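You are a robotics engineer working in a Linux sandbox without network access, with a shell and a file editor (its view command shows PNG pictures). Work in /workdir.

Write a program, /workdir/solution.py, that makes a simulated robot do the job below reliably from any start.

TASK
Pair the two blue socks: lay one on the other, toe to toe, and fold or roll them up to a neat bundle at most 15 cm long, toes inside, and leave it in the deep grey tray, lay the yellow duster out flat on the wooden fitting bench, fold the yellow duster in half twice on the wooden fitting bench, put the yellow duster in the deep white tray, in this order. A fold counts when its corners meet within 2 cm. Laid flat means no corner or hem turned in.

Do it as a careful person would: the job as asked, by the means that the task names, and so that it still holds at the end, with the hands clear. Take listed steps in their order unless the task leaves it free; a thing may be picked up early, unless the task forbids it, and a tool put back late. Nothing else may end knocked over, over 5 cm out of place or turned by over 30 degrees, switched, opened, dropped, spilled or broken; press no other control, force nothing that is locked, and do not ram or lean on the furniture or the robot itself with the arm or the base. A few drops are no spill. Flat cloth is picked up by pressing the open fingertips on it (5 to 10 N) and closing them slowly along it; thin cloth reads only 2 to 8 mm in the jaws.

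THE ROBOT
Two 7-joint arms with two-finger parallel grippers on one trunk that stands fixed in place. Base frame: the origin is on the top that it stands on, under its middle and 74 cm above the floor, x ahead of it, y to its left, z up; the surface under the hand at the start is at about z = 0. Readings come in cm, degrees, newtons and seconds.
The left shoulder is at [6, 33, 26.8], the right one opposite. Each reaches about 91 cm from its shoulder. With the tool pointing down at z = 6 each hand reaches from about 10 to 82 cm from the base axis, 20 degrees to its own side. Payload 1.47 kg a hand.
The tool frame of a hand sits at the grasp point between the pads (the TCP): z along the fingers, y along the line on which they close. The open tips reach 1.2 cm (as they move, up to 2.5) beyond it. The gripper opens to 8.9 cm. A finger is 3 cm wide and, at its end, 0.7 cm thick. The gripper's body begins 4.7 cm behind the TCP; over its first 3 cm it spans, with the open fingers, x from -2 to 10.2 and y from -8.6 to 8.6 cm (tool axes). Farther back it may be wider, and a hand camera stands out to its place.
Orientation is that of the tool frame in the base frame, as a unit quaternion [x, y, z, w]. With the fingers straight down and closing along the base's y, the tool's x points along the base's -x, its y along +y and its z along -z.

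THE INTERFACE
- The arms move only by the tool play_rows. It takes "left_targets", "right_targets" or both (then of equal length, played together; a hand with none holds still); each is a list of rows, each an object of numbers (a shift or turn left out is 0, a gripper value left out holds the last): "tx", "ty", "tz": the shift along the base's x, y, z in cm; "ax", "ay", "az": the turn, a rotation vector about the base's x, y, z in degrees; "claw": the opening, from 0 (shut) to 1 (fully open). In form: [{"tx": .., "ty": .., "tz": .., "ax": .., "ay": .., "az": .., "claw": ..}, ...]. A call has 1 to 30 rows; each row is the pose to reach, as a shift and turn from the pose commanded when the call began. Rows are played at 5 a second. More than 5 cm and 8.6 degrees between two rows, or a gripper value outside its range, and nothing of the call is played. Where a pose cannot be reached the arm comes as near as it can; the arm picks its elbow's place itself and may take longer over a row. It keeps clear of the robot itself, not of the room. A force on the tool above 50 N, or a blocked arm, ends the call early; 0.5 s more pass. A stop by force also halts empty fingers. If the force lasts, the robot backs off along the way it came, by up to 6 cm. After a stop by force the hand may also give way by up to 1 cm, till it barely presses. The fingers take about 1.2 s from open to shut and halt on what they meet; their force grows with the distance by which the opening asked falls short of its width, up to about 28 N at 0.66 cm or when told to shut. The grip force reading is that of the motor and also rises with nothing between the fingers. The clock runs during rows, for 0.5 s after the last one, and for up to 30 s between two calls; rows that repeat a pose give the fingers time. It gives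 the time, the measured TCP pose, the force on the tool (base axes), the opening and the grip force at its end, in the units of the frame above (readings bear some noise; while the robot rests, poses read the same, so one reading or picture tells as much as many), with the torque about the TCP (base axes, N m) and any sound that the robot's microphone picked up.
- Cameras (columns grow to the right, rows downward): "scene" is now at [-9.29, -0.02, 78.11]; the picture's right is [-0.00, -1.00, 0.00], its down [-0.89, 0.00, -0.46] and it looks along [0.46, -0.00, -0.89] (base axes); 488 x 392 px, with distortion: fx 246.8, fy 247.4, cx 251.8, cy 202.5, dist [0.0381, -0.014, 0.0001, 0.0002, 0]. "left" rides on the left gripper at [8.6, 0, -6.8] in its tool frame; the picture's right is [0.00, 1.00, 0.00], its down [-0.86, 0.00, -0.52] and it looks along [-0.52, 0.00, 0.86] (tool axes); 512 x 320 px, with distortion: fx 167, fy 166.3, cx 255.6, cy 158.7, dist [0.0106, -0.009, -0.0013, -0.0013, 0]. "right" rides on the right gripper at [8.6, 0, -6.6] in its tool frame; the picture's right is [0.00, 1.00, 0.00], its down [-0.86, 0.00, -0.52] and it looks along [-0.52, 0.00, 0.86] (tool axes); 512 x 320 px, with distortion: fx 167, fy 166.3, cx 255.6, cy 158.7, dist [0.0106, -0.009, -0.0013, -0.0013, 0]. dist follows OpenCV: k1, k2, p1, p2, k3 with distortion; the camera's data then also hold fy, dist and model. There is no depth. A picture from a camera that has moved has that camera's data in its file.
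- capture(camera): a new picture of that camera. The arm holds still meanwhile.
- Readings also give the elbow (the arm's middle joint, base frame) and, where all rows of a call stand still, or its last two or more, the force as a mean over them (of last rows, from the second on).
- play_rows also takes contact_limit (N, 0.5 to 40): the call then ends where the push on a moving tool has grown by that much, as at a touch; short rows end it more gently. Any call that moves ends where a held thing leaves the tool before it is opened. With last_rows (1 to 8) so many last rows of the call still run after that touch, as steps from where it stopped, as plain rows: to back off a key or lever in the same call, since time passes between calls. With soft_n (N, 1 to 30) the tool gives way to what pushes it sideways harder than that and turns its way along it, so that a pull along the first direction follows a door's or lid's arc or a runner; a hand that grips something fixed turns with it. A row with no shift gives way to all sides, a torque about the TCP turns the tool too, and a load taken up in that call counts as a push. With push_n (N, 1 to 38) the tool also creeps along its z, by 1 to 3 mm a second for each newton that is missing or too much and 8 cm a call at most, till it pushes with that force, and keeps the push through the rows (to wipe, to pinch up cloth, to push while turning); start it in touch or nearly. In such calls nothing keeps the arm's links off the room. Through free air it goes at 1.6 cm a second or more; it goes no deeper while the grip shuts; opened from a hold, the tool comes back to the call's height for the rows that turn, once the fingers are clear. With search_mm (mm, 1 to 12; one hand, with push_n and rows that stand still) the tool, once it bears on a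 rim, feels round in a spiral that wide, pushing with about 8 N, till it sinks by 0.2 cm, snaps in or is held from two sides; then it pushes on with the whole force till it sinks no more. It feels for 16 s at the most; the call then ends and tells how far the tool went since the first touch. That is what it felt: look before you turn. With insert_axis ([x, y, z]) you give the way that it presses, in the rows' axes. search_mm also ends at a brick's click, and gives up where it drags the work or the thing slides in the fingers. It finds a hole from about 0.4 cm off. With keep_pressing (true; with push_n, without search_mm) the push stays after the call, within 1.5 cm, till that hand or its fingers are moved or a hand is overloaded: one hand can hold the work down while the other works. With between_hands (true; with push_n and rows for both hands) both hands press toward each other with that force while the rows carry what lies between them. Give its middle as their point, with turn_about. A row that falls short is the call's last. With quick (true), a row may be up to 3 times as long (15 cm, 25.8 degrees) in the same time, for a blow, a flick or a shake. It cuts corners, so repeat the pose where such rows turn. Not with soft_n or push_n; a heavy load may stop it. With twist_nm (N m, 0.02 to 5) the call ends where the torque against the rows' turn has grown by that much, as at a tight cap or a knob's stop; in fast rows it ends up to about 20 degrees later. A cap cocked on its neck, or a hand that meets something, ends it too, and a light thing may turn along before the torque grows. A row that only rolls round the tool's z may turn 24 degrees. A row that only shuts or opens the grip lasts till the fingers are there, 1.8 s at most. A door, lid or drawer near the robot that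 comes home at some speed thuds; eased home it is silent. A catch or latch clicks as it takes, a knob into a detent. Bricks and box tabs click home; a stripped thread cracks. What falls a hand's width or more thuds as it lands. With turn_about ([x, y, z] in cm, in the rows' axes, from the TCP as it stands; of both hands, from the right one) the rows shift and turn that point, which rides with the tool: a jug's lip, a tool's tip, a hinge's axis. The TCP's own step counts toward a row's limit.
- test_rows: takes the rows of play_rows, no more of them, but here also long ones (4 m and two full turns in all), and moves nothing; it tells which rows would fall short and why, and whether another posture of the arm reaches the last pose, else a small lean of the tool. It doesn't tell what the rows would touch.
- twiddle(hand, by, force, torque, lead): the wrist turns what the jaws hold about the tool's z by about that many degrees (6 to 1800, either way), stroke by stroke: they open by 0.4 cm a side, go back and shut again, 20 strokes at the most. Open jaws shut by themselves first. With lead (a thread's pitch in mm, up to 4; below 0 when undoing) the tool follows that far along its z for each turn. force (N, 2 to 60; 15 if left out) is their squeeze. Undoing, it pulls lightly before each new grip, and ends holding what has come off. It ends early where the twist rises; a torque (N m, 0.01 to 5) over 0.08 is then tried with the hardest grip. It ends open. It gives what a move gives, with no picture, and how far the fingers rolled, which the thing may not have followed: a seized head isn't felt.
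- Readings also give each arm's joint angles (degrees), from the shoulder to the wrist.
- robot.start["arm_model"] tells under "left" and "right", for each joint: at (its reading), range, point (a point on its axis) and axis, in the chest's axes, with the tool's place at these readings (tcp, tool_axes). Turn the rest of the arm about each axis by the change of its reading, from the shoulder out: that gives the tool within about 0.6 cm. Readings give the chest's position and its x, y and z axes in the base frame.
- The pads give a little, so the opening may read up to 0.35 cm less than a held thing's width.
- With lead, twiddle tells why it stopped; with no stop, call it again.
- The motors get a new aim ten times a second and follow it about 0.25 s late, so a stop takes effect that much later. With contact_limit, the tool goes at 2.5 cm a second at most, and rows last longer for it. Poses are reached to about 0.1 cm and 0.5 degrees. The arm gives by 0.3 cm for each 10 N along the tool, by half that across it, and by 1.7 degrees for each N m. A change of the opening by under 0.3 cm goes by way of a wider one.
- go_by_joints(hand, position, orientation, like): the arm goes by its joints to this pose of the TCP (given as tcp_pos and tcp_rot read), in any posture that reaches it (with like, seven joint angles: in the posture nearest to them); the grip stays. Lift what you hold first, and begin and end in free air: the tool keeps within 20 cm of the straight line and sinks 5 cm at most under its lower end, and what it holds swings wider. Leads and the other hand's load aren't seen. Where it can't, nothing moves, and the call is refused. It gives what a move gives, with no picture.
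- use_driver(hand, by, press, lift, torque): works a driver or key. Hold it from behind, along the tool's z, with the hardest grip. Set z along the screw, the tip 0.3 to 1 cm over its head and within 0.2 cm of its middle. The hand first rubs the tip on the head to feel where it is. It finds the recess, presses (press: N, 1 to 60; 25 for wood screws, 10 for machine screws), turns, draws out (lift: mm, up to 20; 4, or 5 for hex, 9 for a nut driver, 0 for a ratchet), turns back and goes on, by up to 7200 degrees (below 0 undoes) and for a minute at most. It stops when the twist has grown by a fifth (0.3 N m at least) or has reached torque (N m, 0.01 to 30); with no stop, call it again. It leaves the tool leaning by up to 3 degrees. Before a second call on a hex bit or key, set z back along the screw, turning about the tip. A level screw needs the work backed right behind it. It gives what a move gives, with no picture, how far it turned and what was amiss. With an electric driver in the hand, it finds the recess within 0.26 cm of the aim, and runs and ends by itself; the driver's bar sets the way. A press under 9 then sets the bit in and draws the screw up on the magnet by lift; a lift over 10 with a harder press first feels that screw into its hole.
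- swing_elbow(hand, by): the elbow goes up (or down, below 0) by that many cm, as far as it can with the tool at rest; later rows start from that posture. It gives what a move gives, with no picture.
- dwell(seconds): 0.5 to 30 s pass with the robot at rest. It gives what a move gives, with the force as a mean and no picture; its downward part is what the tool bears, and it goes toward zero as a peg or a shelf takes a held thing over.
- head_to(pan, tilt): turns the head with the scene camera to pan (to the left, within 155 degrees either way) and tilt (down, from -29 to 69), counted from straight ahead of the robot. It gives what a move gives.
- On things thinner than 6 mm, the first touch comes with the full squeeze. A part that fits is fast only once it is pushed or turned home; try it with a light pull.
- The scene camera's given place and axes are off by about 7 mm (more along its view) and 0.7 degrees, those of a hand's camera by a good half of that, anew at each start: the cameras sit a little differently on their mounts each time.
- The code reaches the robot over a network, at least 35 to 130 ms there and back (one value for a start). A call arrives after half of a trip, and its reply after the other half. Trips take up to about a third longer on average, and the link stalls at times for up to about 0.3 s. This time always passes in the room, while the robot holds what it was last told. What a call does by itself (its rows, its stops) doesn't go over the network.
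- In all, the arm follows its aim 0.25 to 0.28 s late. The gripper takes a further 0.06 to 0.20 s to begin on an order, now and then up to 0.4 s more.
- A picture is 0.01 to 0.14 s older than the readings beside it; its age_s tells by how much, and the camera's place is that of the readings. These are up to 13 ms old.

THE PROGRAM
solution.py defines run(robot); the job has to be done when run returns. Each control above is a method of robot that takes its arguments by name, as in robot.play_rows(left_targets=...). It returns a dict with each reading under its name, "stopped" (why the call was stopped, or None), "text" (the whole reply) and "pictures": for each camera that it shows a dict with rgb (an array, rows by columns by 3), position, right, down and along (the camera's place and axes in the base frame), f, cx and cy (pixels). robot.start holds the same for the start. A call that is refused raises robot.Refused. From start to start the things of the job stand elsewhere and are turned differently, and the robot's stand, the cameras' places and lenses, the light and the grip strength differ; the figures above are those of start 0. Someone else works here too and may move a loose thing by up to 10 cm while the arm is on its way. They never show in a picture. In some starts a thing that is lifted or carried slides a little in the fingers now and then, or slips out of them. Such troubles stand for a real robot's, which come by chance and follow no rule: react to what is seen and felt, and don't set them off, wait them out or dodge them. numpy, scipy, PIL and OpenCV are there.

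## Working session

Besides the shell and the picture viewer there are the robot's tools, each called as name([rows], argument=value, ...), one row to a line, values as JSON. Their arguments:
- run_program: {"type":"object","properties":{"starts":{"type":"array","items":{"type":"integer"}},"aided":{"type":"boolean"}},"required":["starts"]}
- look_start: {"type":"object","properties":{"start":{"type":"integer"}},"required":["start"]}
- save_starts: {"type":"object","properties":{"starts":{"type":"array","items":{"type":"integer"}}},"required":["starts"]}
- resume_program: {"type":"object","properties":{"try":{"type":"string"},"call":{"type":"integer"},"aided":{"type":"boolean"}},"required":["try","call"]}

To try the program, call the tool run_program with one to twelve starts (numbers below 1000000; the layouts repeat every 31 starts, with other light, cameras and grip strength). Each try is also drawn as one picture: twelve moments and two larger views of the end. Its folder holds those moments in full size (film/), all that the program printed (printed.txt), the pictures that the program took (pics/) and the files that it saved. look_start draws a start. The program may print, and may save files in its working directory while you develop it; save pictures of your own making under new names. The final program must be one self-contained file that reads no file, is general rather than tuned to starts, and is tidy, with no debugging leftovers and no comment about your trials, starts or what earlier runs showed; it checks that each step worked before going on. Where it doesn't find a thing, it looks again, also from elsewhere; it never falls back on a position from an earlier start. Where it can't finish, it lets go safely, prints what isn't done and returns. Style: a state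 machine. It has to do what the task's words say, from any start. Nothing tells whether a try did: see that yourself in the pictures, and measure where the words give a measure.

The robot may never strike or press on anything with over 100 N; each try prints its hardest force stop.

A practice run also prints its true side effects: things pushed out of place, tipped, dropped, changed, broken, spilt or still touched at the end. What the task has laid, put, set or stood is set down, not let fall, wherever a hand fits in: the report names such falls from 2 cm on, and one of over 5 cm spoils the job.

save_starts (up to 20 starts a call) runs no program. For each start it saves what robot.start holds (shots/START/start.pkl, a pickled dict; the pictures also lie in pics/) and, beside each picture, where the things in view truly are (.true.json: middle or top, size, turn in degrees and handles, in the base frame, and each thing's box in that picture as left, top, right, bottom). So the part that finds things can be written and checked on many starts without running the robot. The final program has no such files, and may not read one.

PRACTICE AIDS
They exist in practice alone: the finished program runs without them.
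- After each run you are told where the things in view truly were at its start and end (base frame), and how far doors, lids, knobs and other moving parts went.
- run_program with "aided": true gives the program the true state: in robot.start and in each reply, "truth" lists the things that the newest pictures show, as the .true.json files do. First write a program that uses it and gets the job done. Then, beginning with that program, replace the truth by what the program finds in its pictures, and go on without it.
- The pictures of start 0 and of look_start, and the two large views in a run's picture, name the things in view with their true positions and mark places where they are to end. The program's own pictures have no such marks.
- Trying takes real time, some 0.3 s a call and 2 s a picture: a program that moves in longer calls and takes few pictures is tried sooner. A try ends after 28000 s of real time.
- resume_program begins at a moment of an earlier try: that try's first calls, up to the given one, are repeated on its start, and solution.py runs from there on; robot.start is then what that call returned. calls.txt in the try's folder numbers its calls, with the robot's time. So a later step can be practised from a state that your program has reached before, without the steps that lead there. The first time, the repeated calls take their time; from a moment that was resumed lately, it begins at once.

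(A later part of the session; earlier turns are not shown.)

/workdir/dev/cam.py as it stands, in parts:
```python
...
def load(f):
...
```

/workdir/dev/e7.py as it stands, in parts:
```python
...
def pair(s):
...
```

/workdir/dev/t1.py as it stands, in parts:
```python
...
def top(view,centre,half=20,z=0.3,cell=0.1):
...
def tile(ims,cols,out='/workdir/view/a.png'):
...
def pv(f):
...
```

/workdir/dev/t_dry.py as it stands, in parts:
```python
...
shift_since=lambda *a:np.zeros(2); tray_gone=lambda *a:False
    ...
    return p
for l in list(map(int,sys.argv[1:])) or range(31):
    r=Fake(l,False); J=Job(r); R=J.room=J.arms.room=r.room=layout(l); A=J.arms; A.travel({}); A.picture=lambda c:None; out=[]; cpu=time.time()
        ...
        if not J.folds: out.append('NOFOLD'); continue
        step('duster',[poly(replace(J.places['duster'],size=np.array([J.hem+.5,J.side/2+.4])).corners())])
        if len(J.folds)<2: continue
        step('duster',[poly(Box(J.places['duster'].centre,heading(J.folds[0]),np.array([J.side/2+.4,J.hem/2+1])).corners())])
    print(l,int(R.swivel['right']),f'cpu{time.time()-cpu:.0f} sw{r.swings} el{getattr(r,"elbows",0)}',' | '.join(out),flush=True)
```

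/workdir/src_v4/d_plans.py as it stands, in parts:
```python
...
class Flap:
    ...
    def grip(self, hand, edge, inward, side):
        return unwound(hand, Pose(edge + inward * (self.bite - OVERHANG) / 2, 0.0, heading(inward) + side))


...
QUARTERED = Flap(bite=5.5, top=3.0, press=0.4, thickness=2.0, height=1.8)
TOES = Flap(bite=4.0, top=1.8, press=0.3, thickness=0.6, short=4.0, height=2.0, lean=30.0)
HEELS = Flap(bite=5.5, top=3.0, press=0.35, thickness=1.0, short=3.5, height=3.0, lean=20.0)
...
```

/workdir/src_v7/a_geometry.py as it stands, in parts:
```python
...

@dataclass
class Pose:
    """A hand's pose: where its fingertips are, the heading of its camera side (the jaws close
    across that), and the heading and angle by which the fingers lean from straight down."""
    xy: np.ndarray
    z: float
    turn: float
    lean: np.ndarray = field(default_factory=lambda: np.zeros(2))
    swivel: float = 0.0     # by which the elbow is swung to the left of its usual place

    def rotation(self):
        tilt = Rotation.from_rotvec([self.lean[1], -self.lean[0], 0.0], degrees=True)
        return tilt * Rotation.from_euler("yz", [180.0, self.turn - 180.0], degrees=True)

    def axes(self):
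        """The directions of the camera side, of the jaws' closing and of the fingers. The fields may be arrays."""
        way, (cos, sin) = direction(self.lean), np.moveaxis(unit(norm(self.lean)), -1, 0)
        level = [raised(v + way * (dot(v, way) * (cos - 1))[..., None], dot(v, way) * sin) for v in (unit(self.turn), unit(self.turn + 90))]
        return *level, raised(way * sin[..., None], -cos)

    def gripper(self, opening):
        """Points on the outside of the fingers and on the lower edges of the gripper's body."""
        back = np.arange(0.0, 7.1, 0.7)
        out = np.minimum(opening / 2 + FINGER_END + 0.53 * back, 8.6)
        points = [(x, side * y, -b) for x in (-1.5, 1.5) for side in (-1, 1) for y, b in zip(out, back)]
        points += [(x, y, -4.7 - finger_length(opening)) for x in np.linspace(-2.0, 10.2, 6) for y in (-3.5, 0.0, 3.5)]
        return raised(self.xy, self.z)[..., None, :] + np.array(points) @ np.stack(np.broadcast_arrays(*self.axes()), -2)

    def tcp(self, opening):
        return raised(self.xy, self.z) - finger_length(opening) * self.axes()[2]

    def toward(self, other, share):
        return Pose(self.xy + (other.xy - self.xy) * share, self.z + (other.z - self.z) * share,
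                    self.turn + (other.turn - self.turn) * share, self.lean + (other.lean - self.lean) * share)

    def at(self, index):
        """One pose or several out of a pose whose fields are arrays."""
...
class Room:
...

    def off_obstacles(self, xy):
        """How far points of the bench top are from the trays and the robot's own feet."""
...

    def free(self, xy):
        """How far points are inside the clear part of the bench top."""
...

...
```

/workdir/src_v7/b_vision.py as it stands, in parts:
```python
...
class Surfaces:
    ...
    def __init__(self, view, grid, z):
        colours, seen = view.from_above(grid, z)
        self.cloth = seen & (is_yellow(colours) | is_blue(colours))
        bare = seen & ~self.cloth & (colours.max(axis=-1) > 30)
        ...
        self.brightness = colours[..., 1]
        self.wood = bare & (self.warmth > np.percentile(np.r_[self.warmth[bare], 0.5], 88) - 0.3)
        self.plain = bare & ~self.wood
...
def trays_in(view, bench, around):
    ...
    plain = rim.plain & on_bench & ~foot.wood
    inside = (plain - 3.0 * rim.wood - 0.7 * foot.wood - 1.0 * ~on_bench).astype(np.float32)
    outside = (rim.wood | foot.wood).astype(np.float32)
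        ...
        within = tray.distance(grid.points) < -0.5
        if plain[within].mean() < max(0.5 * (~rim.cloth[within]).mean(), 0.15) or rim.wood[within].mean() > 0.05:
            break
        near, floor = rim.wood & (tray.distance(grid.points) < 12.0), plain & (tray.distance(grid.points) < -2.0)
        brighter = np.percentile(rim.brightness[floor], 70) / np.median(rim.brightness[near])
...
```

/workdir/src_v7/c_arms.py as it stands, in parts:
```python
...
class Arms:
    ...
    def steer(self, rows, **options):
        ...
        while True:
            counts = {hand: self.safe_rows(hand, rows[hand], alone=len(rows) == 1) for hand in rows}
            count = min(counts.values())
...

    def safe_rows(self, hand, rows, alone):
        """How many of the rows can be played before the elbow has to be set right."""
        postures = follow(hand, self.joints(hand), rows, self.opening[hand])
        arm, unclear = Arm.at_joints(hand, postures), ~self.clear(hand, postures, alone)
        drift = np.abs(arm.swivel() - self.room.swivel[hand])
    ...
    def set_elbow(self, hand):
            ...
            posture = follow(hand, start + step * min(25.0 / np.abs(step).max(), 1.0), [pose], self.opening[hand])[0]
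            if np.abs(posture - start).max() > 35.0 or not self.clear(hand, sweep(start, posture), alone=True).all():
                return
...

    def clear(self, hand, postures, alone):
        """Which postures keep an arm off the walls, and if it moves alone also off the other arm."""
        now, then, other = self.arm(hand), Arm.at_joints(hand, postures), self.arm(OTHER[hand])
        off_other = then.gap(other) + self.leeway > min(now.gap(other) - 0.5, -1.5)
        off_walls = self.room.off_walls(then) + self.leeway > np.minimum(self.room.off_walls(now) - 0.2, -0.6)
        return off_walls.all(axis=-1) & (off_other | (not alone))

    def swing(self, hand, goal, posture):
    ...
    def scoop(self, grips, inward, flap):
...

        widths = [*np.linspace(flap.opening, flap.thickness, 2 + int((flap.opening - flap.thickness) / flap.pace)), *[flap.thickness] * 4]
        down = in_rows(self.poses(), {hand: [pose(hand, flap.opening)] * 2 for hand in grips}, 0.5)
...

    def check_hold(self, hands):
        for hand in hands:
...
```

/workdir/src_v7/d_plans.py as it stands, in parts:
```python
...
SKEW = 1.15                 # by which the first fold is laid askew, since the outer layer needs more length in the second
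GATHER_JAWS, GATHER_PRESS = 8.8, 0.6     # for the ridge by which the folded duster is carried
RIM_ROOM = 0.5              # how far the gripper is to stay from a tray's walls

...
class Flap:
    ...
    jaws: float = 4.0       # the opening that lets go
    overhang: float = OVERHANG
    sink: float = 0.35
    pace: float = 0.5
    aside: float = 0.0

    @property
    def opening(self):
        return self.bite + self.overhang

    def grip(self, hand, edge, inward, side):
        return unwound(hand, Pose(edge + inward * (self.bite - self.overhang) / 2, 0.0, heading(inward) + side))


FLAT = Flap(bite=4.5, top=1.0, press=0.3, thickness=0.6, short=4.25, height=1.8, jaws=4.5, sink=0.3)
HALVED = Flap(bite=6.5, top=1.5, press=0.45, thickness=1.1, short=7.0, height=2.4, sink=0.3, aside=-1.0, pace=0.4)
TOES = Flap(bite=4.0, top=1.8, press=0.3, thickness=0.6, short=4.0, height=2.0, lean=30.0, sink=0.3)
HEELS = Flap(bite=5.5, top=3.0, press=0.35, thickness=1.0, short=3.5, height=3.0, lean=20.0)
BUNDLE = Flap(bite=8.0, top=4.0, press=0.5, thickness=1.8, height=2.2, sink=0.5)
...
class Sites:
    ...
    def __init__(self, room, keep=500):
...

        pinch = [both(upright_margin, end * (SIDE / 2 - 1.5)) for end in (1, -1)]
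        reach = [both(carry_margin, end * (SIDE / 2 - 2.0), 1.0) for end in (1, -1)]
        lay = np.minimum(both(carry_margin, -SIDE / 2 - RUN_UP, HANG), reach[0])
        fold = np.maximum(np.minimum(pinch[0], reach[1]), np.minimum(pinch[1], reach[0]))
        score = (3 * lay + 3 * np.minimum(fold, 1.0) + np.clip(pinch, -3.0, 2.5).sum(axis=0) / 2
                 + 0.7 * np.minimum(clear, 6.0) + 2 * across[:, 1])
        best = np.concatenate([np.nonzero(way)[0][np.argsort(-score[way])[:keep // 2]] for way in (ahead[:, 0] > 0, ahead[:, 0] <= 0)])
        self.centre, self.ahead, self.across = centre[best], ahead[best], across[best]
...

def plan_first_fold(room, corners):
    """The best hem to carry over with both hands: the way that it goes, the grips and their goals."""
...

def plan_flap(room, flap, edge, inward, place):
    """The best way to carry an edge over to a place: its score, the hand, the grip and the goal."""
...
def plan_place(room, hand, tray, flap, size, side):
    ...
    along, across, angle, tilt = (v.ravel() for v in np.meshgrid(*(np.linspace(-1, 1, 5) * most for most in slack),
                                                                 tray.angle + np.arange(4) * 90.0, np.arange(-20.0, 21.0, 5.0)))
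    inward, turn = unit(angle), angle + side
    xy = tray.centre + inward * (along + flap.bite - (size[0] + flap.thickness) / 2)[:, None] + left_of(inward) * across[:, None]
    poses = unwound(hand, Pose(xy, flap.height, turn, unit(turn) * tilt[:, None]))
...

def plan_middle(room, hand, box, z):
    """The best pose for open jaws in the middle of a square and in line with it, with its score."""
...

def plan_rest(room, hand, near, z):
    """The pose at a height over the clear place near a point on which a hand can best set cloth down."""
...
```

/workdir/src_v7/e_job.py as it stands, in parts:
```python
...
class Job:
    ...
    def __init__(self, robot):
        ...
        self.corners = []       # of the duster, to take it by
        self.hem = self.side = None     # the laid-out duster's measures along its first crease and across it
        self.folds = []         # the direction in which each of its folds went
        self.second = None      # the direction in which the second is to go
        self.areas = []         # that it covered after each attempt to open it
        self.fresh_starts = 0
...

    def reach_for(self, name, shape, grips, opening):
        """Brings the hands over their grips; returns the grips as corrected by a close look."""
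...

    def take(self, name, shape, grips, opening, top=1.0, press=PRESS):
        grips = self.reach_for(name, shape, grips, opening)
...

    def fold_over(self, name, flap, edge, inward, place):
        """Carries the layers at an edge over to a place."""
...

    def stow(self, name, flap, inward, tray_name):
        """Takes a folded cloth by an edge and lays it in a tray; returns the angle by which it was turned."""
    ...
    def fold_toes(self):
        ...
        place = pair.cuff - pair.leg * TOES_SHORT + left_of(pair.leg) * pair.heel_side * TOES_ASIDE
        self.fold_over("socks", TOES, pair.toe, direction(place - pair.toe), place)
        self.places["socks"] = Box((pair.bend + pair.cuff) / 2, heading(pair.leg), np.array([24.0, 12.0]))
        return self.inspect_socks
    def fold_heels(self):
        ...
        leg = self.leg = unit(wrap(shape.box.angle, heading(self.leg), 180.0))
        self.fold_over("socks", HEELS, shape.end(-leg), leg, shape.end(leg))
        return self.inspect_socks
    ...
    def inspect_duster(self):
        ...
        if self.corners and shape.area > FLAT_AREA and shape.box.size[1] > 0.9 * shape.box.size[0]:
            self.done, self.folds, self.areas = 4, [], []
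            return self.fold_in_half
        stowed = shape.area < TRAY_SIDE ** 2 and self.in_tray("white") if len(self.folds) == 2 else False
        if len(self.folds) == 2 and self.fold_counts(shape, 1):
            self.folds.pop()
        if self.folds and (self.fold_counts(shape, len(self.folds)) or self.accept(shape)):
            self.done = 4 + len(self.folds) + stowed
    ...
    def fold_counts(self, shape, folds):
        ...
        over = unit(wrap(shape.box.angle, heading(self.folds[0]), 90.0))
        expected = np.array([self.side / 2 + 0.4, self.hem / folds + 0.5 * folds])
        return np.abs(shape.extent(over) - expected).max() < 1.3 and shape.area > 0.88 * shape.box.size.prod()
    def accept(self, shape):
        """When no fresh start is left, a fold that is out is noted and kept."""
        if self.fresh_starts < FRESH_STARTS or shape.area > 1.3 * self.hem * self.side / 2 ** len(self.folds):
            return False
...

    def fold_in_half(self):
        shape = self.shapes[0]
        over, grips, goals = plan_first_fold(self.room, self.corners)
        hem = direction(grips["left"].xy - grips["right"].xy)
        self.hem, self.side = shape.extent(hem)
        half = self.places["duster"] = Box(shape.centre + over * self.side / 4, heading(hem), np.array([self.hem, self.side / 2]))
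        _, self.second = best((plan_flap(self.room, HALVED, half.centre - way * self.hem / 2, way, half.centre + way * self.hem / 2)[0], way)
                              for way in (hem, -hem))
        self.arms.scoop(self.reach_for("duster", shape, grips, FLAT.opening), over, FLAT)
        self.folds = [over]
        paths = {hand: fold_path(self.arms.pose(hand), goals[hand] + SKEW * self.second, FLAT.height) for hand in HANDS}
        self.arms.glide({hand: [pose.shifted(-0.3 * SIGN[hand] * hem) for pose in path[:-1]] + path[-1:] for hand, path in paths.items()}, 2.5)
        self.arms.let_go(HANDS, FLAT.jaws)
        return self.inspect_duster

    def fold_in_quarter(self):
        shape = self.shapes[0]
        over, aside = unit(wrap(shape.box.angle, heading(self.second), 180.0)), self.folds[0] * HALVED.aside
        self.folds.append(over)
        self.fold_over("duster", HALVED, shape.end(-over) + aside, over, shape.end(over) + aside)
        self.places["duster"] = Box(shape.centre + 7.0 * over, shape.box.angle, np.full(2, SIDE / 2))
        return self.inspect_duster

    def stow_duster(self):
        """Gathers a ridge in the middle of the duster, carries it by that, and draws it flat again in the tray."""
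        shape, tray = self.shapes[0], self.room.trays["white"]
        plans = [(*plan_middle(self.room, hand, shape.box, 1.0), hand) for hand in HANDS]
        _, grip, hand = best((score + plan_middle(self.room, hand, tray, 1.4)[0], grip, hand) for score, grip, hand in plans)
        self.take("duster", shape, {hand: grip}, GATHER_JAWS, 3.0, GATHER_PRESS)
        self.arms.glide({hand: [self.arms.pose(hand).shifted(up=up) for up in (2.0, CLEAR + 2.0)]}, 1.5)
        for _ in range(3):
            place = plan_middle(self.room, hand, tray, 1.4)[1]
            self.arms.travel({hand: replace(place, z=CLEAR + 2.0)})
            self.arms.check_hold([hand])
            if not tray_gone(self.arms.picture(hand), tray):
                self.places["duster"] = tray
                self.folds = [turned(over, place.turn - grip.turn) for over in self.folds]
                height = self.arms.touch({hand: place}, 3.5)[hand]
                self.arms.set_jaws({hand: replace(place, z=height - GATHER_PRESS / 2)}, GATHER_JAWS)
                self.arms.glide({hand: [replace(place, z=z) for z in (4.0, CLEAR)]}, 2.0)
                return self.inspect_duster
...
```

```bash
cd /workdir; cat > dev/t_h.py <<'E'
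exec(open('/workdir/dev/v_socks.py').read().split("if __name__")[0])
np.set_printoptions(precision=2,suppress=True,linewidth=200,sign=' ')
R=[]
for d in sorted(glob.glob('/workdir/runs/03[01]_start*')):
    fs=sorted(glob.glob(d+'/views/*'))
    for i,f in enumerate(fs):
        if 'fold_in_quarter' not in f or 'quarter' in fs[i-1]: continue
        h=[x for x in fs[:i] if 'inspect_duster' in x][-1]; k=max(j for j,x in enumerate(fs[:i]) if 'fold_in_half' in x); fl=[x for x in fs[:k] if 'inspect_duster' in x][-1]
        c=truth_after(h,'yell')[0]; c0=truth_after(fl,'yell')[0]; g=truth_after([x for x in fs[i:] if 'inspect_duster' in x][0],'yell')[0]
        base,tops=np.argsort(norm((c-c0)[:,:2])).reshape(2,2); mv=norm((g-c)[:,:2]); L1,L4=base[np.argsort(mv[base])]; L2,L3=tops[np.argsort(mv[tops])]
        u=direction((c[L1]-c[L4])[:2]); v=left_of(u); v*=np.sign(v@(c[L1,:2]-c0[:,:2].mean(0))); F=np.array([u,v]).T; W=norm(c[L1]-c[L4])
        ideal=((c[L1]+c[L2]-c[L3]-c[L4])[:2]@v)/2
        V=pv(h); sh=cloth_in(V,is_yellow,V.position[:2],half=45.)[0]; P=(sh.outline-c[L1,:2])@F
        V0=pv(fl); s0=cloth_in(V0,is_yellow,V0.position[:2],half=45.)[0]; K=np.array([x.xy for x in square_corners(s0)]); k1,k4=(K[norm(K-c0[j,:2]).argmin()] for j in(L1,L4))
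        b=unit(wrap(sh.box.angle,heading(u),90.))
        hem=P[(P[:,1]>-4)&(P[:,0]<-1.5)&(P[:,0]>-W+1.5)]; sl=np.polyfit(*hem.T,1)[0]*W
        cr=P[(P[:,1]<-9)&(P[:,0]<-1.5)&(P[:,0]>-W+1.5)]; pc=np.polyfit(*cr.T,1); ph=np.polyfit(*hem.T,1)
        ends=hem[hem[:,0]>-5,1].mean()-hem[hem[:,0]<-W+5,1].mean()
        wid=[np.polyval(ph,x)-np.polyval(pc,x) for x in(0,-W)]
        row=[W,(c[L2]-c[L1])[:2]@v,(c[L3]-c[L4])[:2]@v,ideal,b@v*W,sl,ends,(k1-k4)@v,pc[0]*W,*wid,norm(c0[L1]-c0[L2])]; R.append(row); print(d[-12:],np.array(row))
R=np.array(R); print('W v2 v3 ideal box hemfit ends flat crease w+ w- S'); print(R.mean(0),'\n',R.std(0)); print('res sd',(R[:,4:9]-R[:,3:4]).std(0),'mean',(R[:,4:9]-R[:,3:4]).mean(0))
for name,cols,y in(('ideal',[5,8],3),('ideal',[5,7,8],3),('v2',[9,11],1),('v3',[10,11],2),('v2',[9,10,11],1),('v3',[9,10,11],2)):
    A=np.c_[R[:,cols],np.ones(len(R))]; x=np.linalg.lstsq(A,R[:,y],rcond=None)[0]; print(name,cols,x,(A@x-R[:,y]).std().round(2))
E
python dev/t_h.py
```

```text
030_start372 [27.08 -0.02  1.93 -0.97 -1.61 -2.03 -1.53 -0.   -1.45 15.42 16.   29.19]
030_start373 [29.29 -1.2  -0.96 -0.12  0.01  0.08  0.04 -0.11 -0.2  13.97 13.69 27.16]
030_start376 [27.37 -0.38 -0.39  0.01 -0.   -0.09 -0.06  0.19  0.07 14.53 14.68 29.41]
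030_start379 [29.71 -1.25 -0.45 -0.4  -0.2  -0.04 -0.02 -0.51 -0.08 13.95 13.92 27.55]
030_start380 [27.51 -0.2  -0.23  0.01 -0.14 -0.32 -0.24 -0.15 -0.08 14.46 14.69 29.53]
030_start380 [29.1  -0.86 -1.02  0.08  0.04 -0.01  0.05  0.14  0.02 13.61 13.64 27.19]
030_start381 [27.42 -0.74  0.38 -0.56 -0.8  -1.01 -0.74 -0.26 -0.24 14.38 15.14 29.48]
030_start383 [27.34 -0.46 -0.79  0.16 -0.24 -0.4  -0.26 -0.09 -0.08 14.39 14.71 29.52]
030_start383 [29.64 -1.1   0.05 -0.58 -0.44 -0.32 -0.35 -0.47 -0.37 13.82 13.77 27.28]
030_start386 [27.02  0.09 -0.48  0.29  0.02  0.18  0.12  0.11 -0.14 14.32 14.   28.57]
030_start387 [27.22 -0.44 -0.07 -0.18 -0.06 -0.26 -0.14 -0.51  0.02 14.62 14.91 29.12]
030_start387 [27.9  -0.29  0.01 -0.15 -0.19 -0.16 -0.2  -0.25  0.35 14.34 14.85 29.5 ]
030_start391 [29.3  -0.03 -1.02  0.49  0.22  0.04  0.09  0.42 -0.08 13.5  13.38 27.74]
030_start392 [27.65 -0.62  0.91 -0.77 -1.28 -1.42 -1.11 -0.57 -0.57 14.4  15.25 29.57]
030_start392 [27.56 -0.32  0.39 -0.35 -0.62 -0.46 -0.44 -0.52  0.2  14.44 15.1  29.35]
030_start402 [27.78 -0.34 -0.1  -0.12 -0.17 -0.28 -0.2  -0.4  -0.22 14.63 14.69 29.5 ]
031_start404 [29.41 -1.14 -0.6  -0.27  0.17  0.14  0.14 -1.62 -0.17 13.77 13.46 27.37]
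031_start407 [27.32 -0.54 -0.99  0.23 -0.06 -0.37 -0.14  1.74  0.05 14.46 14.88 29.39]
031_start410 [29.35 -1.79  0.06 -0.93 -0.06  0.41  0.15 -5.57 -0.12 14.02 13.48 27.2 ]
031_start412 [27.32  0.27  0.65 -0.19 -0.41 -0.51 -0.32  0.82 -0.19 14.85 15.17 29.5 ]
031_start414 [27.6   0.02  0.33 -0.15 -0.44 -0.45 -0.36  0.    0.43 14.23 15.11 29.28]
031_start417 [27.68 -0.57  0.03 -0.3  -0.29 -0.25 -0.19 -1.89 -0.28 14.65 14.63 29.4 ]
031_start418 [27.46  0.16  0.97 -0.4  -0.68 -0.68 -0.57 -2.07 -0.51 14.62 14.79 29.44]
031_start422 [26.76  0.03  0.69 -0.33 -0.55 -0.57 -0.41 -0.6  -0.14 14.87 15.3  29.28]
031_start423 [27.59  0.23  0.6  -0.19 -0.4  -0.64 -0.4   0.27 -0.08 14.66 15.22 29.49]
031_start433 [27.6  -0.1   1.79 -0.95 -1.11 -1.77 -1.32 -3.91 -1.08 14.73 15.42 29.26]
W v2 v3 ideal box hemfit ends flat crease w+ w- S
[27.96 -0.45  0.07 -0.26 -0.36 -0.43 -0.32 -0.61 -0.19 14.37 14.61 28.82] 
 [ 0.91  0.52  0.78  0.37  0.44  0.57  0.42  1.43  0.38  0.42  0.7   0.91]
res sd [ 0.3   0.46  0.33  1.23  0.32] mean [-0.1  -0.17 -0.07 -0.35  0.07]
ideal [5, 8] [ 0.18  0.41 -0.1 ] 0.28
ideal [5, 7, 8] [ 0.36  0.16  0.03  0.  ] 0.19
v2 [9, 11] [  0.11   0.36 -12.35] 0.37
v3 [10, 11] [ 1.49 -0.58 -4.97] 0.45
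v2 [9, 10, 11] [  0.1    0.01   0.35 -12.26] 0.37
v3 [9, 10, 11] [ 0.53  1.21 -0.59 -8.35] 0.44
```

```bash
cd /workdir; python - <<'E'
import re
def sub(f,a,b,n=1):
    s=open(f).read(); assert s.count(a)>=1,(f,a); open(f,'w').write(s.replace(a,b) if n==0 else s.replace(a,b,n))
f='src/c_arms.py'
sub(f,'self.safe_rows(hand, rows[hand], alone=len(rows) == 1)','self.safe_rows(hand, rows[hand])')
sub(f,'def safe_rows(self, hand, rows, alone):','def safe_rows(self, hand, rows):')
sub(f,'~self.clear(hand, postures, alone)','~self.clear(hand, postures)')
sub(f,', alone=True).all()',').all()',0)
sub(f,'''    def clear(self, hand, postures, alone):
        """Which postures keep an arm off the walls, and if it moves alone also off the other arm."""
        now, then, other = self.arm(hand), Arm.at_joints(hand, postures), self.arm(OTHER[hand])
        off_other = then.gap(other) + self.leeway > min(now.gap(other) - 0.5, -1.5)
        off_walls = self.room.off_walls(then) + self.leeway > np.minimum(self.room.off_walls(now) - 0.2, -0.6)
        return off_walls.all(axis=-1) & (off_other | (not alone))
''','''    def clear(self, hand, postures):
        """Which postures keep an arm off the walls and the other arm."""
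        now, then, other = self.arm(hand), Arm.at_joints(hand, postures), self.arm(OTHER[hand])
        off_other = then.gap(other) + self.leeway > min(now.gap(other) - 0.5, -3.0)
        off_walls = self.room.off_walls(then) + self.leeway > np.minimum(self.room.off_walls(now) - 0.2, -0.6)
        return off_walls.all(axis=-1) & off_other
''')
E
grep -n "alone" src/c_arms.py; grep -rhE "side effects|pressed" runs/02*/printed.txt 2>/dev/null | head -3; grep -hoE "^\[[0-9]+\] [a-z_]+ [0-9]* r[0-9]+ t[0-9.]* [a-z][a-z ,:']+" runs/02[6-9]*/log.txt runs/03*/log.txt | sed -E 's/.* t[0-9.]* //' | sort | uniq -c | sort -rn | head; grep -h SETBACK runs/02[6-9]*/log.txt runs/03*/log.txt | cut -c1-150 | sort | uniq -c | sort -rn | head -20
```

```text
281:                 - 100 * np.minimum(self.room.margin(hand, poses, alone=True) - 1.5, 0.0))
   1504 stopped in row 
     16 stopped 
     21 SETBACK the right arm would touch the other
     16 SETBACK the trays cannot be found
     16 SETBACK no clear view of the grey tray
     12 SETBACK the right arm would touch a wall
     10 SETBACK the white tray is not where it was
      9 SETBACK the left hand holds nothing
      8 SETBACK the right hand fell short
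      8 SETBACK stopped (right hand): the arm was blocked (forearm on something outside); the commanded pose is now the measured one
      4 SETBACK the grey tray is not where it was
      4 SETBACK stopped (right hand): the arm was blocked; the commanded pose is now the measured one
      3 SETBACK stopped in row 3 (right hand): the arm was blocked (forearm on something outside); the commanded pose is now the measured one
      3 SETBACK stopped in row 10 (right hand): the arm was blocked (forearm on something outside); the commanded pose is now the measured one
      3 SETBACK stopped (right hand): the arm was blocked (upper arm on something outside); the commanded pose is now the measured one
      3     log('SETBACK',e); fails+=1; J.put_down(); state=J.survey if name=='survey' else J.inspect_duster if J.stage['socks']==4 and name!='inspect_socks' 
      2 SETBACK stopped in row 9 (right hand): the force on the tool passed its limit at 50 N (the readings are from after the stop); the commanded pose is no
      2 SETBACK stopped in row 2 (right hand): the arm was blocked (forearm on something outside); the commanded pose is now the measured one
      2 SETBACK stopped in row 11 (right hand): the force on the tool passed its limit at 53 N (the readings are from after the stop); the commanded pose is n
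      2 SETBACK no clear view of the duster
      1 SETBACK the right hand holds nothing
      1 SETBACK the left arm would touch the other
```

```bash
cd /workdir; cp src_v7/c_arms.py src/c_arms.py; sed -i 's/min(now.gap(other) - 0.5, -1.5)/min(now.gap(other) - 0.5, -3.0)/' src/c_arms.py; cat > dev/t_tray.py <<'E'
exec(open('/workdir/dev/t1.py').read())
import os,re
rooms=json.load(open('/workdir/dev/rooms.json')); B=lambda b:Box(np.array(b[0]),b[1],np.array(b[2]))
ims=[]; n=bad=0; W={'white':[],'grey':[]}
for d in sorted(glob.glob('/workdir/runs/02[6-8]_start*')):
    s=int(d.split('start')[1]); o=rooms[str(s%31)]; bench=B(o['bench'])
    for f in sorted(glob.glob(d+'/views/*_tray.pkl')):
        if 'scene' in f: continue
        v=pv(f)
        for k,t in o['trays'].items():
            t=B(t); px=v.project(raised(t.corners(),4.6)); 
            if px.min()<0 or px[:,0].max()>511 or px[:,1].max()>215 or norm(t.centre-v.position[:2])>26: continue
            found=[(w,x) for w,x in trays_in(v,bench,t.centre) if norm(x.centre-t.centre)<14]; n+=1
            err=min([(round(float(norm(x.centre-t.centre)),1),round(float(wrap(x.angle-t.angle,0,90))),round(float(w),1)) for w,x in found],default=None)
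            if err: W[k].append(err[2])
            if not err or err[0]>1.3 or abs(err[1])>4 or err[2]*(1 if k=='white' else -1)<0:
                bad+=1; print(d[14:],os.path.basename(f)[:9],k,err)
                im,p=top(v,t.centre,22,4.6,0.2); cv2.polylines(im,[np.array([p(c) for c in t.corners()])],True,(0,255,0))
                for w,x in found: cv2.polylines(im,[np.array([p(c) for c in x.corners()])],True,(255,0,0))
                text(im,f'{d[14:17]} {s} {os.path.basename(f)[:3]}'); ims.append(im)
print(n,bad,{k:np.percentile(w,[0,5,50,95,100]) for k,w in W.items()})
if ims: tile(ims[::max(len(ims)//21,1)][:21],7)
E
time python dev/t_tray.py | tail -50
```

```text
028_start11 786_left_ grey (0.4, 0, 6.3)
028_start11 798_left_ grey None
028_start11 824_left_ grey (0.4, 0, 6.4)
028_start11 836_left_ grey None
028_start11 863_left_ grey (0.4, 0, 6.4)
028_start11 875_left_ grey None
028_start11 904_left_ grey (0.4, 0, 6.4)
028_start11 916_left_ grey None
028_start11 942_left_ grey (0.4, 0, 6.3)
028_start11 954_left_ grey None
028_start11 981_left_ grey (0.4, 0, 6.4)
028_start11 993_left_ grey None
028_start13 208_left_ white None
028_start13 234_left_ white None
028_start13 258_left_ white None
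028_start13 282_left_ white None
028_start13 306_left_ white None
028_start13 329_left_ white None
028_start2 250_left_ white None
028_start2 281_left_ white None
028_start2 297_left_ white None
028_start2 305_left_ white None
028_start2 329_left_ white None
028_start2 353_left_ white None
028_start2 369_left_ white None
028_start20 070_left_ grey (0.0, -2, 1.3)
028_start24 397_left_ white (2.4, 0, 2.1)
028_start24 416_left_ white None
028_start24 440_right white None
028_start24 446_left_ white (2.4, 0, 0.5)
028_start3 340_left_ white None
028_start8 323_left_ white None
028_start8 362_left_ white None
028_start8 399_left_ white None
028_start8 436_left_ white None
028_start8 454_left_ white None
028_start8 491_left_ white None
028_start8 524_left_ white None
028_start8 528_left_ white None
028_start8 565_left_ white None
028_start8 602_left_ white None
028_start8 639_left_ white None
028_start8 677_left_ white None
028_start8 711_left_ white None
028_start8 715_left_ white None
028_start8 748_left_ white None
028_start8 752_left_ white None
028_start8 790_left_ white None
028_start8 827_left_ white None
240 94 {'white': array([0.4, 0.5, 2. , 2.6, 2.6]), 'grey': array([-3.1, -2.8, -2.1,  6.4,  6.4])}
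real	1m31.799s
user	1m27.894s
sys	0m1.106s
```

View /workdir/view/a.png

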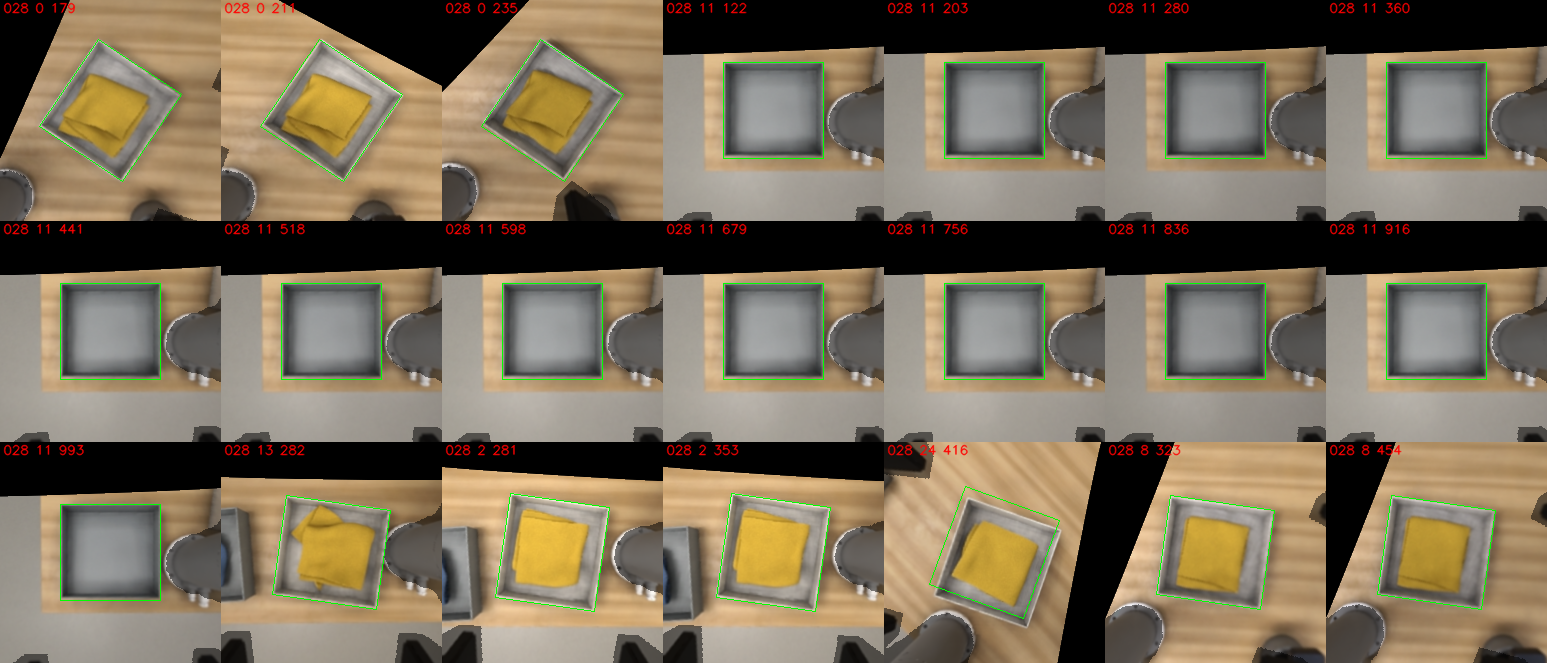

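```bash
cd /workdir; cat > dev/sub.py <<'E'
def sub(f,a,b,n=1):
    f='/workdir/src/'+f if '/' not in f else f
    s=open(f).read(); assert s.count(a)>=1,(f,a); open(f,'w').write(s.replace(a,b) if n==0 else s.replace(a,b,n))
def cut(f,a,b,new):
    f='/workdir/src/'+f if '/' not in f else f
    s=open(f).read(); i=s.index(a); j=s.index(b,i) if b else len(s); open(f,'w').write(s[:i]+new+s[j:])
E
python - <<'E'
exec(open('/workdir/dev/sub.py').read())
f='b_vision.py'
sub(f,"self.cloth = seen & (is_yellow(colours) | is_blue(colours))","self.cloth = ndimage.binary_dilation(seen & (is_yellow(colours) | is_blue(colours)), iterations=round(1.0 / grid.cell))")
sub(f,"self.warmth > np.percentile(np.r_[self.warmth[bare], 0.5], 88) - 0.3)","self.warmth > max(np.percentile(np.r_[self.warmth[bare], 0.5], 88), 0.45) - 0.3)")
sub(f,"inside = (plain - 3.0 * rim.wood","inside = (plain + 0.2 * rim.cloth - 3.0 * rim.wood")
sub(f,"< max(0.5 * (~rim.cloth[within]).mean(), 0.15) or","< max(0.5 * (~rim.cloth[within]).mean(), 0.1) or")
sub(f,"plain & (tray.distance(grid.points) < -2.0)","plain & (tray.distance(grid.points) < -2.0 * rim.plain[within].mean())")
E
sed -i "s#for f in sorted(glob.glob(d+'/views/\*_tray.pkl')):#for f in sorted(glob.glob(d+'/views/*_tray.pkl'))[:9]:#" dev/t_tray.py; time python dev/t_tray.py | tail -30
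```

```text
028_start24 397_left_ white (2.4, 0, 2.1)
028_start24 416_left_ white (2.4, 0, 0.3)
53 2 {'white': array([0.1 , 0.2 , 1.1 , 2.46, 2.6 ]), 'grey': array([-3.1 , -3.08, -1.9 , -1.12, -0.6 ])}
real	0m21.710s
user	0m21.651s
sys	0m0.183s
```

```bash
cd /workdir; python - <<'E'
exec(open('/workdir/dev/sub.py').read())
f='d_plans.py'
sub(f,"""GATHER_JAWS, GATHER_PRESS = 8.8, 0.6     # for the ridge by which the folded duster is carried
""","""SPRING_BACK = 0.7           # by which the first fold falls short when its crease runs along the duster's longer side
SWERVE = np.array([-0.3, 0.5])      # aim of the second fold, onward and toward the hems, when its crease does
GATHER_JAWS, GATHER_PRESS = 8.8, 0.6        # for the ridge by which the folded duster is carried
GATHER_OFF = 1.0            # how far from its middle toward its loose corners that is pinched
SCOOP_ROOM = 5.2            # how far a hem has to be from a tray to be taken
""")
sub(f,"""    sink: float = 0.35
    pace: float = 0.5
    aside: float = 0.0
""","")
sub(f,"    overhang: float = OVERHANG\n","    sink: float = 0.3       # by which the finger outside them is lower than the place where they were felt\n")
sub(f,"self.bite + self.overhang","self.bite + OVERHANG"); sub(f,"self.bite - self.overhang","self.bite - OVERHANG")
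sub(f,"height=1.8, jaws=4.5, sink=0.3)","height=1.8, jaws=4.5)")
sub(f,"short=7.0, height=2.4, sink=0.3, aside=-1.0, pace=0.4)","short=6.6, height=2.4)")
sub(f,"lean=30.0, sink=0.3)","lean=30.0)"); sub(f,"height=3.0, lean=20.0)","height=3.0, lean=20.0, sink=0.35)")
sub(f,"""        score = (3 * lay + 3 * np.minimum(fold, 1.0) + np.clip(pinch, -3.0, 2.5).sum(axis=0) / 2
                 + 0.7 * np.minimum(clear, 6.0) + 2 * across[:, 1])
""","""        score = (3 * lay + 3 * np.minimum(fold, 1.0) + np.clip(pinch, -3.0, 2.5).sum(axis=0) / 2
                 + 0.7 * np.minimum(clear, 6.0) + 2 * across[:, 1])
""")
sub(f,"""        fold = np.maximum(np.minimum(pinch[0], reach[1]), np.minimum(pinch[1], reach[0]))
""","""        fold = np.maximum(np.min([pinch[0], reach[1], scoop_room(1)], axis=0), np.min([pinch[1], reach[0], scoop_room(-1)], axis=0))
""")
sub(f,"""        pinch = [both(upright""","""        def scoop_room(end):
            first, second = ([room.off_trays(centre + (ahead * along + across * side) * SIDE / 2) for side in (-aside, aside)]
                             for along, aside in ((end, 0.9), (-end / 2, 1.0)))
            return np.minimum(np.min(first, axis=0), np.max(second, axis=0)) - SCOOP_ROOM

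        pinch = [both(upright""")
cut(f,"def plan_first_fold(","def plan_flap(",'''@dataclass
class Halving:
    """How both hands carry a hem over, and which way the second fold is to go after that."""
    over: np.ndarray
    second: np.ndarray
    grips: dict
    goals: dict
    targets: dict           # the corners on which the hem is to land
    half: Box


def plan_halving(room, corners):
    """The best way to make the first fold, with its score."""
    plans = []
    for i, order in product(range(4), (1, -1)):
        sources = dict(zip(HANDS, (corners[i].xy, corners[(i + 1) % 4].xy)[::order]))
        targets = dict(zip(HANDS, (corners[i - 1].xy, corners[(i + 2) % 4].xy)[::order]))
        hem, way = sources["left"] - sources["right"], sum(targets[hand] - sources[hand] for hand in HANDS) / 2
        over, inside = direction(way), {hand: -SIGN[hand] * direction(hem) * SIDE_IN for hand in HANDS}
        if direction(hem)[1] < 0.2:
            continue
        half = Box(sum(targets.values()) / 2 - way / 4, heading(hem), np.array([norm(hem), norm(way) / 2]))
        onward, second = best((plan_flap(room, HALVED, half.centre - along / 2, direction(along), half.centre + along / 2)[0], direction(along))
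                              for along in (hem, -hem))
        short = FLAT.short - SPRING_BACK * (norm(hem) > norm(way))
        goals = {hand: targets[hand] + inside[hand] - over * short + second * SKEW for hand in HANDS}
        for sides in product((-90, 90), repeat=2):
            grips = {hand: FLAT.grip(hand, sources[hand] + inside[hand], over, side) for hand, side in zip(HANDS, sides)}
            paths = {hand: fold_path(grips[hand], goals[hand], FLAT.height) for hand in HANDS}
            rims = min(room.off_rims(grip, FLAT.opening) for grip in grips.values())
            score = pair_score(room, [grips] + [{hand: paths[hand][k] for hand in HANDS} for k in (2, -1)])
            plans.append((score + onward + 10 * min(rims - RIM_ROOM, 0.0), Halving(over, second, grips, goals, targets, half)))
    return best(plans)


''')
cut(f,"def plan_middle(","def plan_rest(",'''def plan_transfer(room, hands, xy, ridge, tray, tilts=np.arange(-20.0, 21.0, 5.0)):
    """The best way to pinch up a ridge along a square's diagonal and to set it down in line with a tray: the hand and its two poses."""
    side, angle, tilt = (v.ravel() for v in np.meshgrid((0.0, 180.0), tray.angle + 45.0 + np.arange(4) * 90.0, tilts))
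    plans = []
    for hand in hands:
        ends = [unwound(hand, Pose(spot, 1.0, way + side, unit(way + side) * tilt[:, None]))
                for spot, way in ((xy, heading(ridge)), (tray.centre + unit(angle) * GATHER_OFF, angle))]
        score = -np.abs(tilt) / 5
        for poses in ends:
            margin = np.minimum(room.margin(hand, poses, alone=True), room.leaning(hand, poses.shifted(up=CLEAR), alone=True)[1])
            score += (3 * np.minimum(margin - 0.5, 0.0) + 5 * np.minimum(room.off_rims(poses, GATHER_JAWS) - RIM_ROOM, 0.0)
                      - np.abs(poses.roll(hand)) / 300)
        plans.append((score.max(), hand, *(poses.at(score.argmax()) for poses in ends)))
    return best(plans)[1:]


''')
f='a_geometry.py'
cut(f,"    def off_obstacles(","    def free(",'''    def off_trays(self, xy):
        return np.min([tray.distance(xy) for tray in self.trays.values()], axis=0) if self.trays else np.inf

    def off_obstacles(self, xy):
        """How far points of the bench top are from the trays and the robot's own feet."""
        feet = [norm(xy - foot[:2]) - 7.5 for foot in (*SHOULDER.values(), np.zeros(2))]
        return np.minimum(np.min(feet, axis=0), self.off_trays(xy))

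''')
f='c_arms.py'
sub(f,"int((flap.opening - flap.thickness) / flap.pace)","int((flap.opening - flap.thickness) / 0.45)")
sub(f,"    def check_hold(self, hands):",'''    def stroke(self, hand, pin, way, top, lift=0.4):
        """Holds cloth down with one finger while the other strokes it flat, away from there."""
        height = self.touch({hand: pin}, top)[hand] - 0.15
        widths = [*np.linspace(self.opening[hand], GATHER_JAWS, 14), GATHER_JAWS]
        poses = [by_finger(pin.xy, height, -way, pin.turn, -min(np.degrees(lift / width), 7.0), width) for width in widths]
        self.run_jaws({hand: poses}, widths)
        self.glide({hand: [poses[-1].shifted(up=up) for up in (3.0, 9.0)]}, 2.5)

    def check_hold(self, hands):''')
f='e_job.py'
cut(f,"    def reach_for(","    def take(",'''    def sight(self, name, shape, poses, spots, opening):
        """Brings the hands over poses; returns by how much a close look corrects a spot of the outline for each."""
        self.arms.travel(poses, {hand: opening for hand in poses})
        shifts = {hand: shift_since(shape, self.arms.picture(hand), COLOUR[name], spots[hand]) for hand in poses}
        if any(shift is None for shift in shifts.values()):
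            raise Setback(f"the {name} moved")
        return shifts

    def reach_for(self, name, shape, grips, opening):
        """Brings the hands over their grips; returns the grips as corrected by a close look."""
        shifts = self.sight(name, shape, grips, {hand: grip.xy for hand, grip in grips.items()}, opening)
        return {hand: grip.shifted(shifts[hand]) for hand, grip in grips.items()}

''')
cut(f,"    def fold_over(","    def stow(",'''    def fold_over(self, name, flap, inward, hand, grip, goal):
        """Carries the layers at an edge over to a goal."""
        self.take_edge(name, flap, hand, grip, inward)
        self.arms.glide({hand: fold_path(self.arms.pose(hand), goal, flap.height, flap.lean)}, 2.0)
        self.arms.check_hold([hand])
        self.release(hand, flap, inward)

    def release(self, hand, flap, inward):
        self.arms.open_from(hand, inward if flap.lean > 10 else -inward, flap.jaws)
        pose = self.arms.pose(hand)
        back = -pose.axes()[2] * 4.0
        self.arms.glide({hand: [pose.shifted(back[:2], back[2]), replace(pose.shifted(back[:2], 9.0), lean=np.zeros(2))]}, 2.0)

''')
sub(f,'''        self.fold_over("socks", TOES, pair.toe, direction(place - pair.toe), place)
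''','''        inward = direction(place - pair.toe)
        self.fold_over("socks", TOES, inward, *plan_flap(self.room, TOES, pair.toe, inward, place)[1:])
''')
sub(f,'''self.fold_over("socks", HEELS, shape.end(-leg), leg, shape.end(leg))''','''self.fold_over("socks", HEELS, leg, *plan_flap(self.room, HEELS, shape.end(-leg), leg, shape.end(leg))[1:])''')
cut(f,"    def fold_in_half(",None,'''    def fold_in_half(self):
        shape, plan = self.shapes[0], self.halving
        above = {hand: replace(grip, xy=plan.goals[hand] + plan.over * 2.0) for hand, grip in plan.grips.items()}
        shifts = self.sight("duster", shape, above, plan.targets, FLAT.opening)
        self.arms.scoop(self.reach_for("duster", shape, plan.grips, FLAT.opening), plan.over, FLAT)
        self.folds, self.places["duster"] = [plan.over], plan.half
        paths = {hand: fold_path(self.arms.pose(hand), plan.goals[hand] + shifts[hand], FLAT.height) for hand in HANDS}
        slack = {hand: -0.3 * SIGN[hand] * unit(plan.half.angle) for hand in HANDS}
        self.arms.glide({hand: [pose.shifted(slack[hand]) for pose in path[:-1]] + path[-1:] for hand, path in paths.items()}, 2.5)
        self.arms.let_go(HANDS, FLAT.jaws)
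        return self.inspect_duster

    def fold_in_quarter(self):
        shape, (hem, depth) = self.shapes[0], self.halving.half.size
        over = unit(wrap(shape.box.angle, heading(self.halving.second), 180.0))
        hems = unit(wrap(shape.box.angle, heading(self.folds[0]), 90.0))
        edge, place = shape.end(-over) - hems, shape.end(over) - hems
        _, hand, grip, goal = plan_flap(self.room, HALVED, edge, over, place + SWERVE @ [over, hems] * (2 * depth > hem))
        shift = self.sight("duster", shape, {hand: replace(grip, xy=place - 3.0 * over)}, {hand: place}, HALVED.opening)[hand]
        self.folds = [hems, over]
        self.fold_over("duster", HALVED, over, hand, grip, goal + over * (shift @ over))
        self.places["duster"] = Box(shape.centre + 7.0 * over, shape.box.angle, np.full(2, SIDE / 2))
        return self.inspect_duster

    def stow_duster(self):
        """Gathers a ridge along the diagonal to the loose corners, carries the duster by that, and draws it flat again in the tray."""
        shape, tray = self.shapes[0], self.room.trays["white"]
        ridge = unit(wrap(shape.box.angle + 45.0, heading(sum(self.folds)), 90.0))
        hand, grip, place = plan_transfer(self.room, HANDS, shape.box.centre + ridge * GATHER_OFF, ridge, tray)
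        self.take("duster", shape, {hand: grip}, GATHER_JAWS, 3.0, GATHER_PRESS)
        pinch = self.arms.pose(hand)
        self.arms.glide({hand: [pinch.shifted(up=up) for up in (2.0, CLEAR + 2.0)]}, 1.5)
        for _ in range(3):
            self.arms.travel({hand: replace(place, z=CLEAR + 2.0)})
            self.arms.check_hold([hand])
            if not tray_gone(self.arms.picture(hand), tray):
                self.places["duster"] = tray
                self.folds = [turned(over, place.turn - grip.turn) for over in self.folds]
                self.arms.glide({hand: [replace(place, z=TRAY_HEIGHT + 2.0)]}, 2.0)
                self.arms.feel({hand: replace(place, z=pinch.z + TRAY_FLOOR)}, 0.4, 12.0)
                self.arms.set_jaws({hand: self.arms.pose(hand)}, GATHER_JAWS)
                self.arms.glide({hand: [replace(place, z=z) for z in (4.0, CLEAR)]}, 2.0)
                return self.inspect_duster
            old, tray = tray, self.find_tray("white")
            place = replace(place.shifted(tray.centre - old.centre), turn=place.turn + wrap(tray.angle - old.angle, 0.0, 90.0))
        raise Setback("the white tray is not where it was seen")
''')
sub(f,'''            self.done, self.folds, self.areas = 4, [], []
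            return self.fold_in_half
''','''            self.done, self.folds, self.areas = 4, [], []
            score, self.halving = plan_halving(self.room, self.corners)
            if score > self.least_score:
                return self.fold_in_half
            self.least_score -= 4.0
''')
cut(f,"        self.hem = self.side = None","        self.folds = []  ",'''        self.halving = None
        self.least_score = -6.0     # of a plan for its folds; below that it is laid out elsewhere
''')
sub(f,"        self.second = None      # the direction in which the second is to go\n","")
sub(f,"expected = np.array([self.side / 2 + 0.4, self.hem / folds + 0.5 * folds])","expected = self.halving.half.size[::-1] / [1, folds] + [0.5, 0.7 * folds]")
sub(f,"1.3 * self.hem * self.side / 2 ** len(self.folds)","2.6 * self.halving.half.size.prod() / 2 ** len(self.folds)")
sub(f,"plan_transfer(self.room, HANDS,","plan_transfer(self.room,")
f='d_plans.py'
sub(f,"def plan_transfer(room, hands, xy, ridge, tray, tilts=np.arange(-20.0, 21.0, 5.0)):","def plan_transfer(room, xy, ridge, tray):")
sub(f,"np.arange(4) * 90.0, tilts))\n    plans = []\n    for hand in hands:","np.arange(4) * 90.0, np.arange(-20.0, 21.0, 5.0)))\n    plans = []\n    for hand in HANDS:")
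f='/workdir/dev/t_dry.py'
sub(f,"[J.hem+.5,J.side/2+.4]","J.halving.half.size+[.7,.5]"); sub(f,"[J.side/2+.4,J.hem/2+1]","J.halving.half.size[::-1]/[1,2]+[.5,1.4]")
sub(f,"for l in list(map","""_ph=plan_halving
def plan_halving(*a):
    p=_ph(*a); out.append('H%.1f'%p[0]); return p
_pt=plan_transfer
def plan_transfer(R,*a):
    p=_pt(R,*a); m=[min(R.margin(p[0],q,alone=True),R.off_rims(q,8.8)) for q in p[1:]]
    if min(m)<0.3 or norm(p[1].lean)>1: out.append('T%.1f,%.1f l%d'%(*m,norm(p[1].lean)))
    return p
for l in list(map""")
E
(python dev/t_dry.py $(seq 0 2 30) > /tmp/d0.txt 2>&1 & python dev/t_dry.py $(seq 1 2 30) > /tmp/d1.txt 2>&1; wait); cat /tmp/d0.txt /tmp/d1.txt | sort -n | cut -c1-260
```

```text
0 0 cpu10 sw64 el0 H-0.0 | H-0.0
1 0 cpu10 sw63 el0 H-0.4 | fold_in_half !an arm would touch something | H-0.0 | H-0.0
2 0 cpu13 sw65 el0 H-5.6 | fold_in_half {clear: -1.5} | H-0.0 | T2.1,0.6 l10 | H-0.0 | T2.1,0.6 l10
3 25 cpu9 sw73 el4 H-0.0 | H-0.0 | H-0.0
4 0 cpu10 sw67 el0 H-0.0 | H-0.0
5 25 cpu9 sw63 el2 H-2.2 | T1.5,3.2 l10 | H-2.2 | T1.5,3.2 l10
6 0 cpu8 sw48 el0 H-0.0 | T4.5,0.2 l10 | H-0.0 | T4.5,0.2 l10
7 0 cpu11 sw66 el0 H-0.0 | H-0.0 | H-0.0
8 0 cpu9 sw71 el0 H-0.0 | H-0.0 | H-0.0
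9 0 cpu10 sw73 el0 H-0.0 | H-0.0 | H-0.0
10 25 cpu11 sw84 el20 spread_duster {clear: -1.1, range: 0.8} | H-0.1 | T4.1,0.9 l5 | H-0.0 | T8.9,0.9 l5
11 0 cpu10 sw74 el0 H-0.0 | H-0.0 | H-0.0
12 25 cpu8 sw67 el2 H-0.1 | fold_in_half {clear: -1.4} | T2.6,2.4 l20 | H-0.1 | fold_in_half {clear: -1.4} | T2.6,2.4 l20
13 0 cpu11 sw64 el0 H-0.0 | H-0.0 | T1.9,0.7 l15 | H-0.0 | T1.9,0.7 l15
14 0 cpu11 sw66 el0 H-0.1 | T4.9,0.9 l5 | H-0.0 | T5.2,0.9 l5
15 0 cpu11 sw66 el0 H-0.0 | H-0.0
16 0 cpu12 sw77 el3 H-0.0 | H-0.0 | T2.6,1.2 l10 | H-0.0 | T2.8,1.2 l10
17 0 cpu8 sw46 el0 H-0.0 | T5.9,0.4 l5 | H-0.0 | T5.9,0.4 l5
18 0 cpu6 sw50 el0 H-0.0 | H-0.0
19 0 cpu9 sw72 el0 H-0.3 | H-0.0 | H-0.0
20 0 cpu11 sw73 el0 H-0.0 | H-0.0
21 25 cpu5 sw47 el1 H-0.0 | T6.9,0.6 l5 | H-0.0 | T6.9,0.6 l5
22 0 cpu8 sw48 el0 H-0.0 | T5.9,0.4 l5 | H-0.0 | T5.9,0.4 l5
23 0 cpu8 sw48 el0 H-0.0 | T4.3,0.9 l5 | H-0.0 | T4.3,0.9 l5
24 25 cpu9 sw61 el3 H-0.0 | T6.3,0.9 l5 | H-0.0 | T6.3,0.9 l5
25 25 cpu7 sw54 el2 H-0.0 | fold_in_half {range: 1.7} | H-0.0 | fold_in_half {range: 1.7}
26 0 cpu7 sw53 el0 H-0.0 | H-0.0
27 25 cpu7 sw50 el1 H-0.1 | H-0.1
28 25 cpu8 sw73 el2 H-0.1 | fold_in_half {clear: -1.4} | T4.7,0.4 l10 | H-0.1 | fold_in_half {clear: -1.4} | T4.7,0.4 l10
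29 0 cpu9 sw49 el0 H-0.0 | T8.7,0.4 l15 | H-0.0 | T8.7,0.4 l15
30 0 cpu7 sw40 el0 H-1.8 | H-0.8 | fold_in_half !an arm would touch something | NOFOLD | H-0.8 | fold_in_half !an arm would touch something | NOFOLD
```

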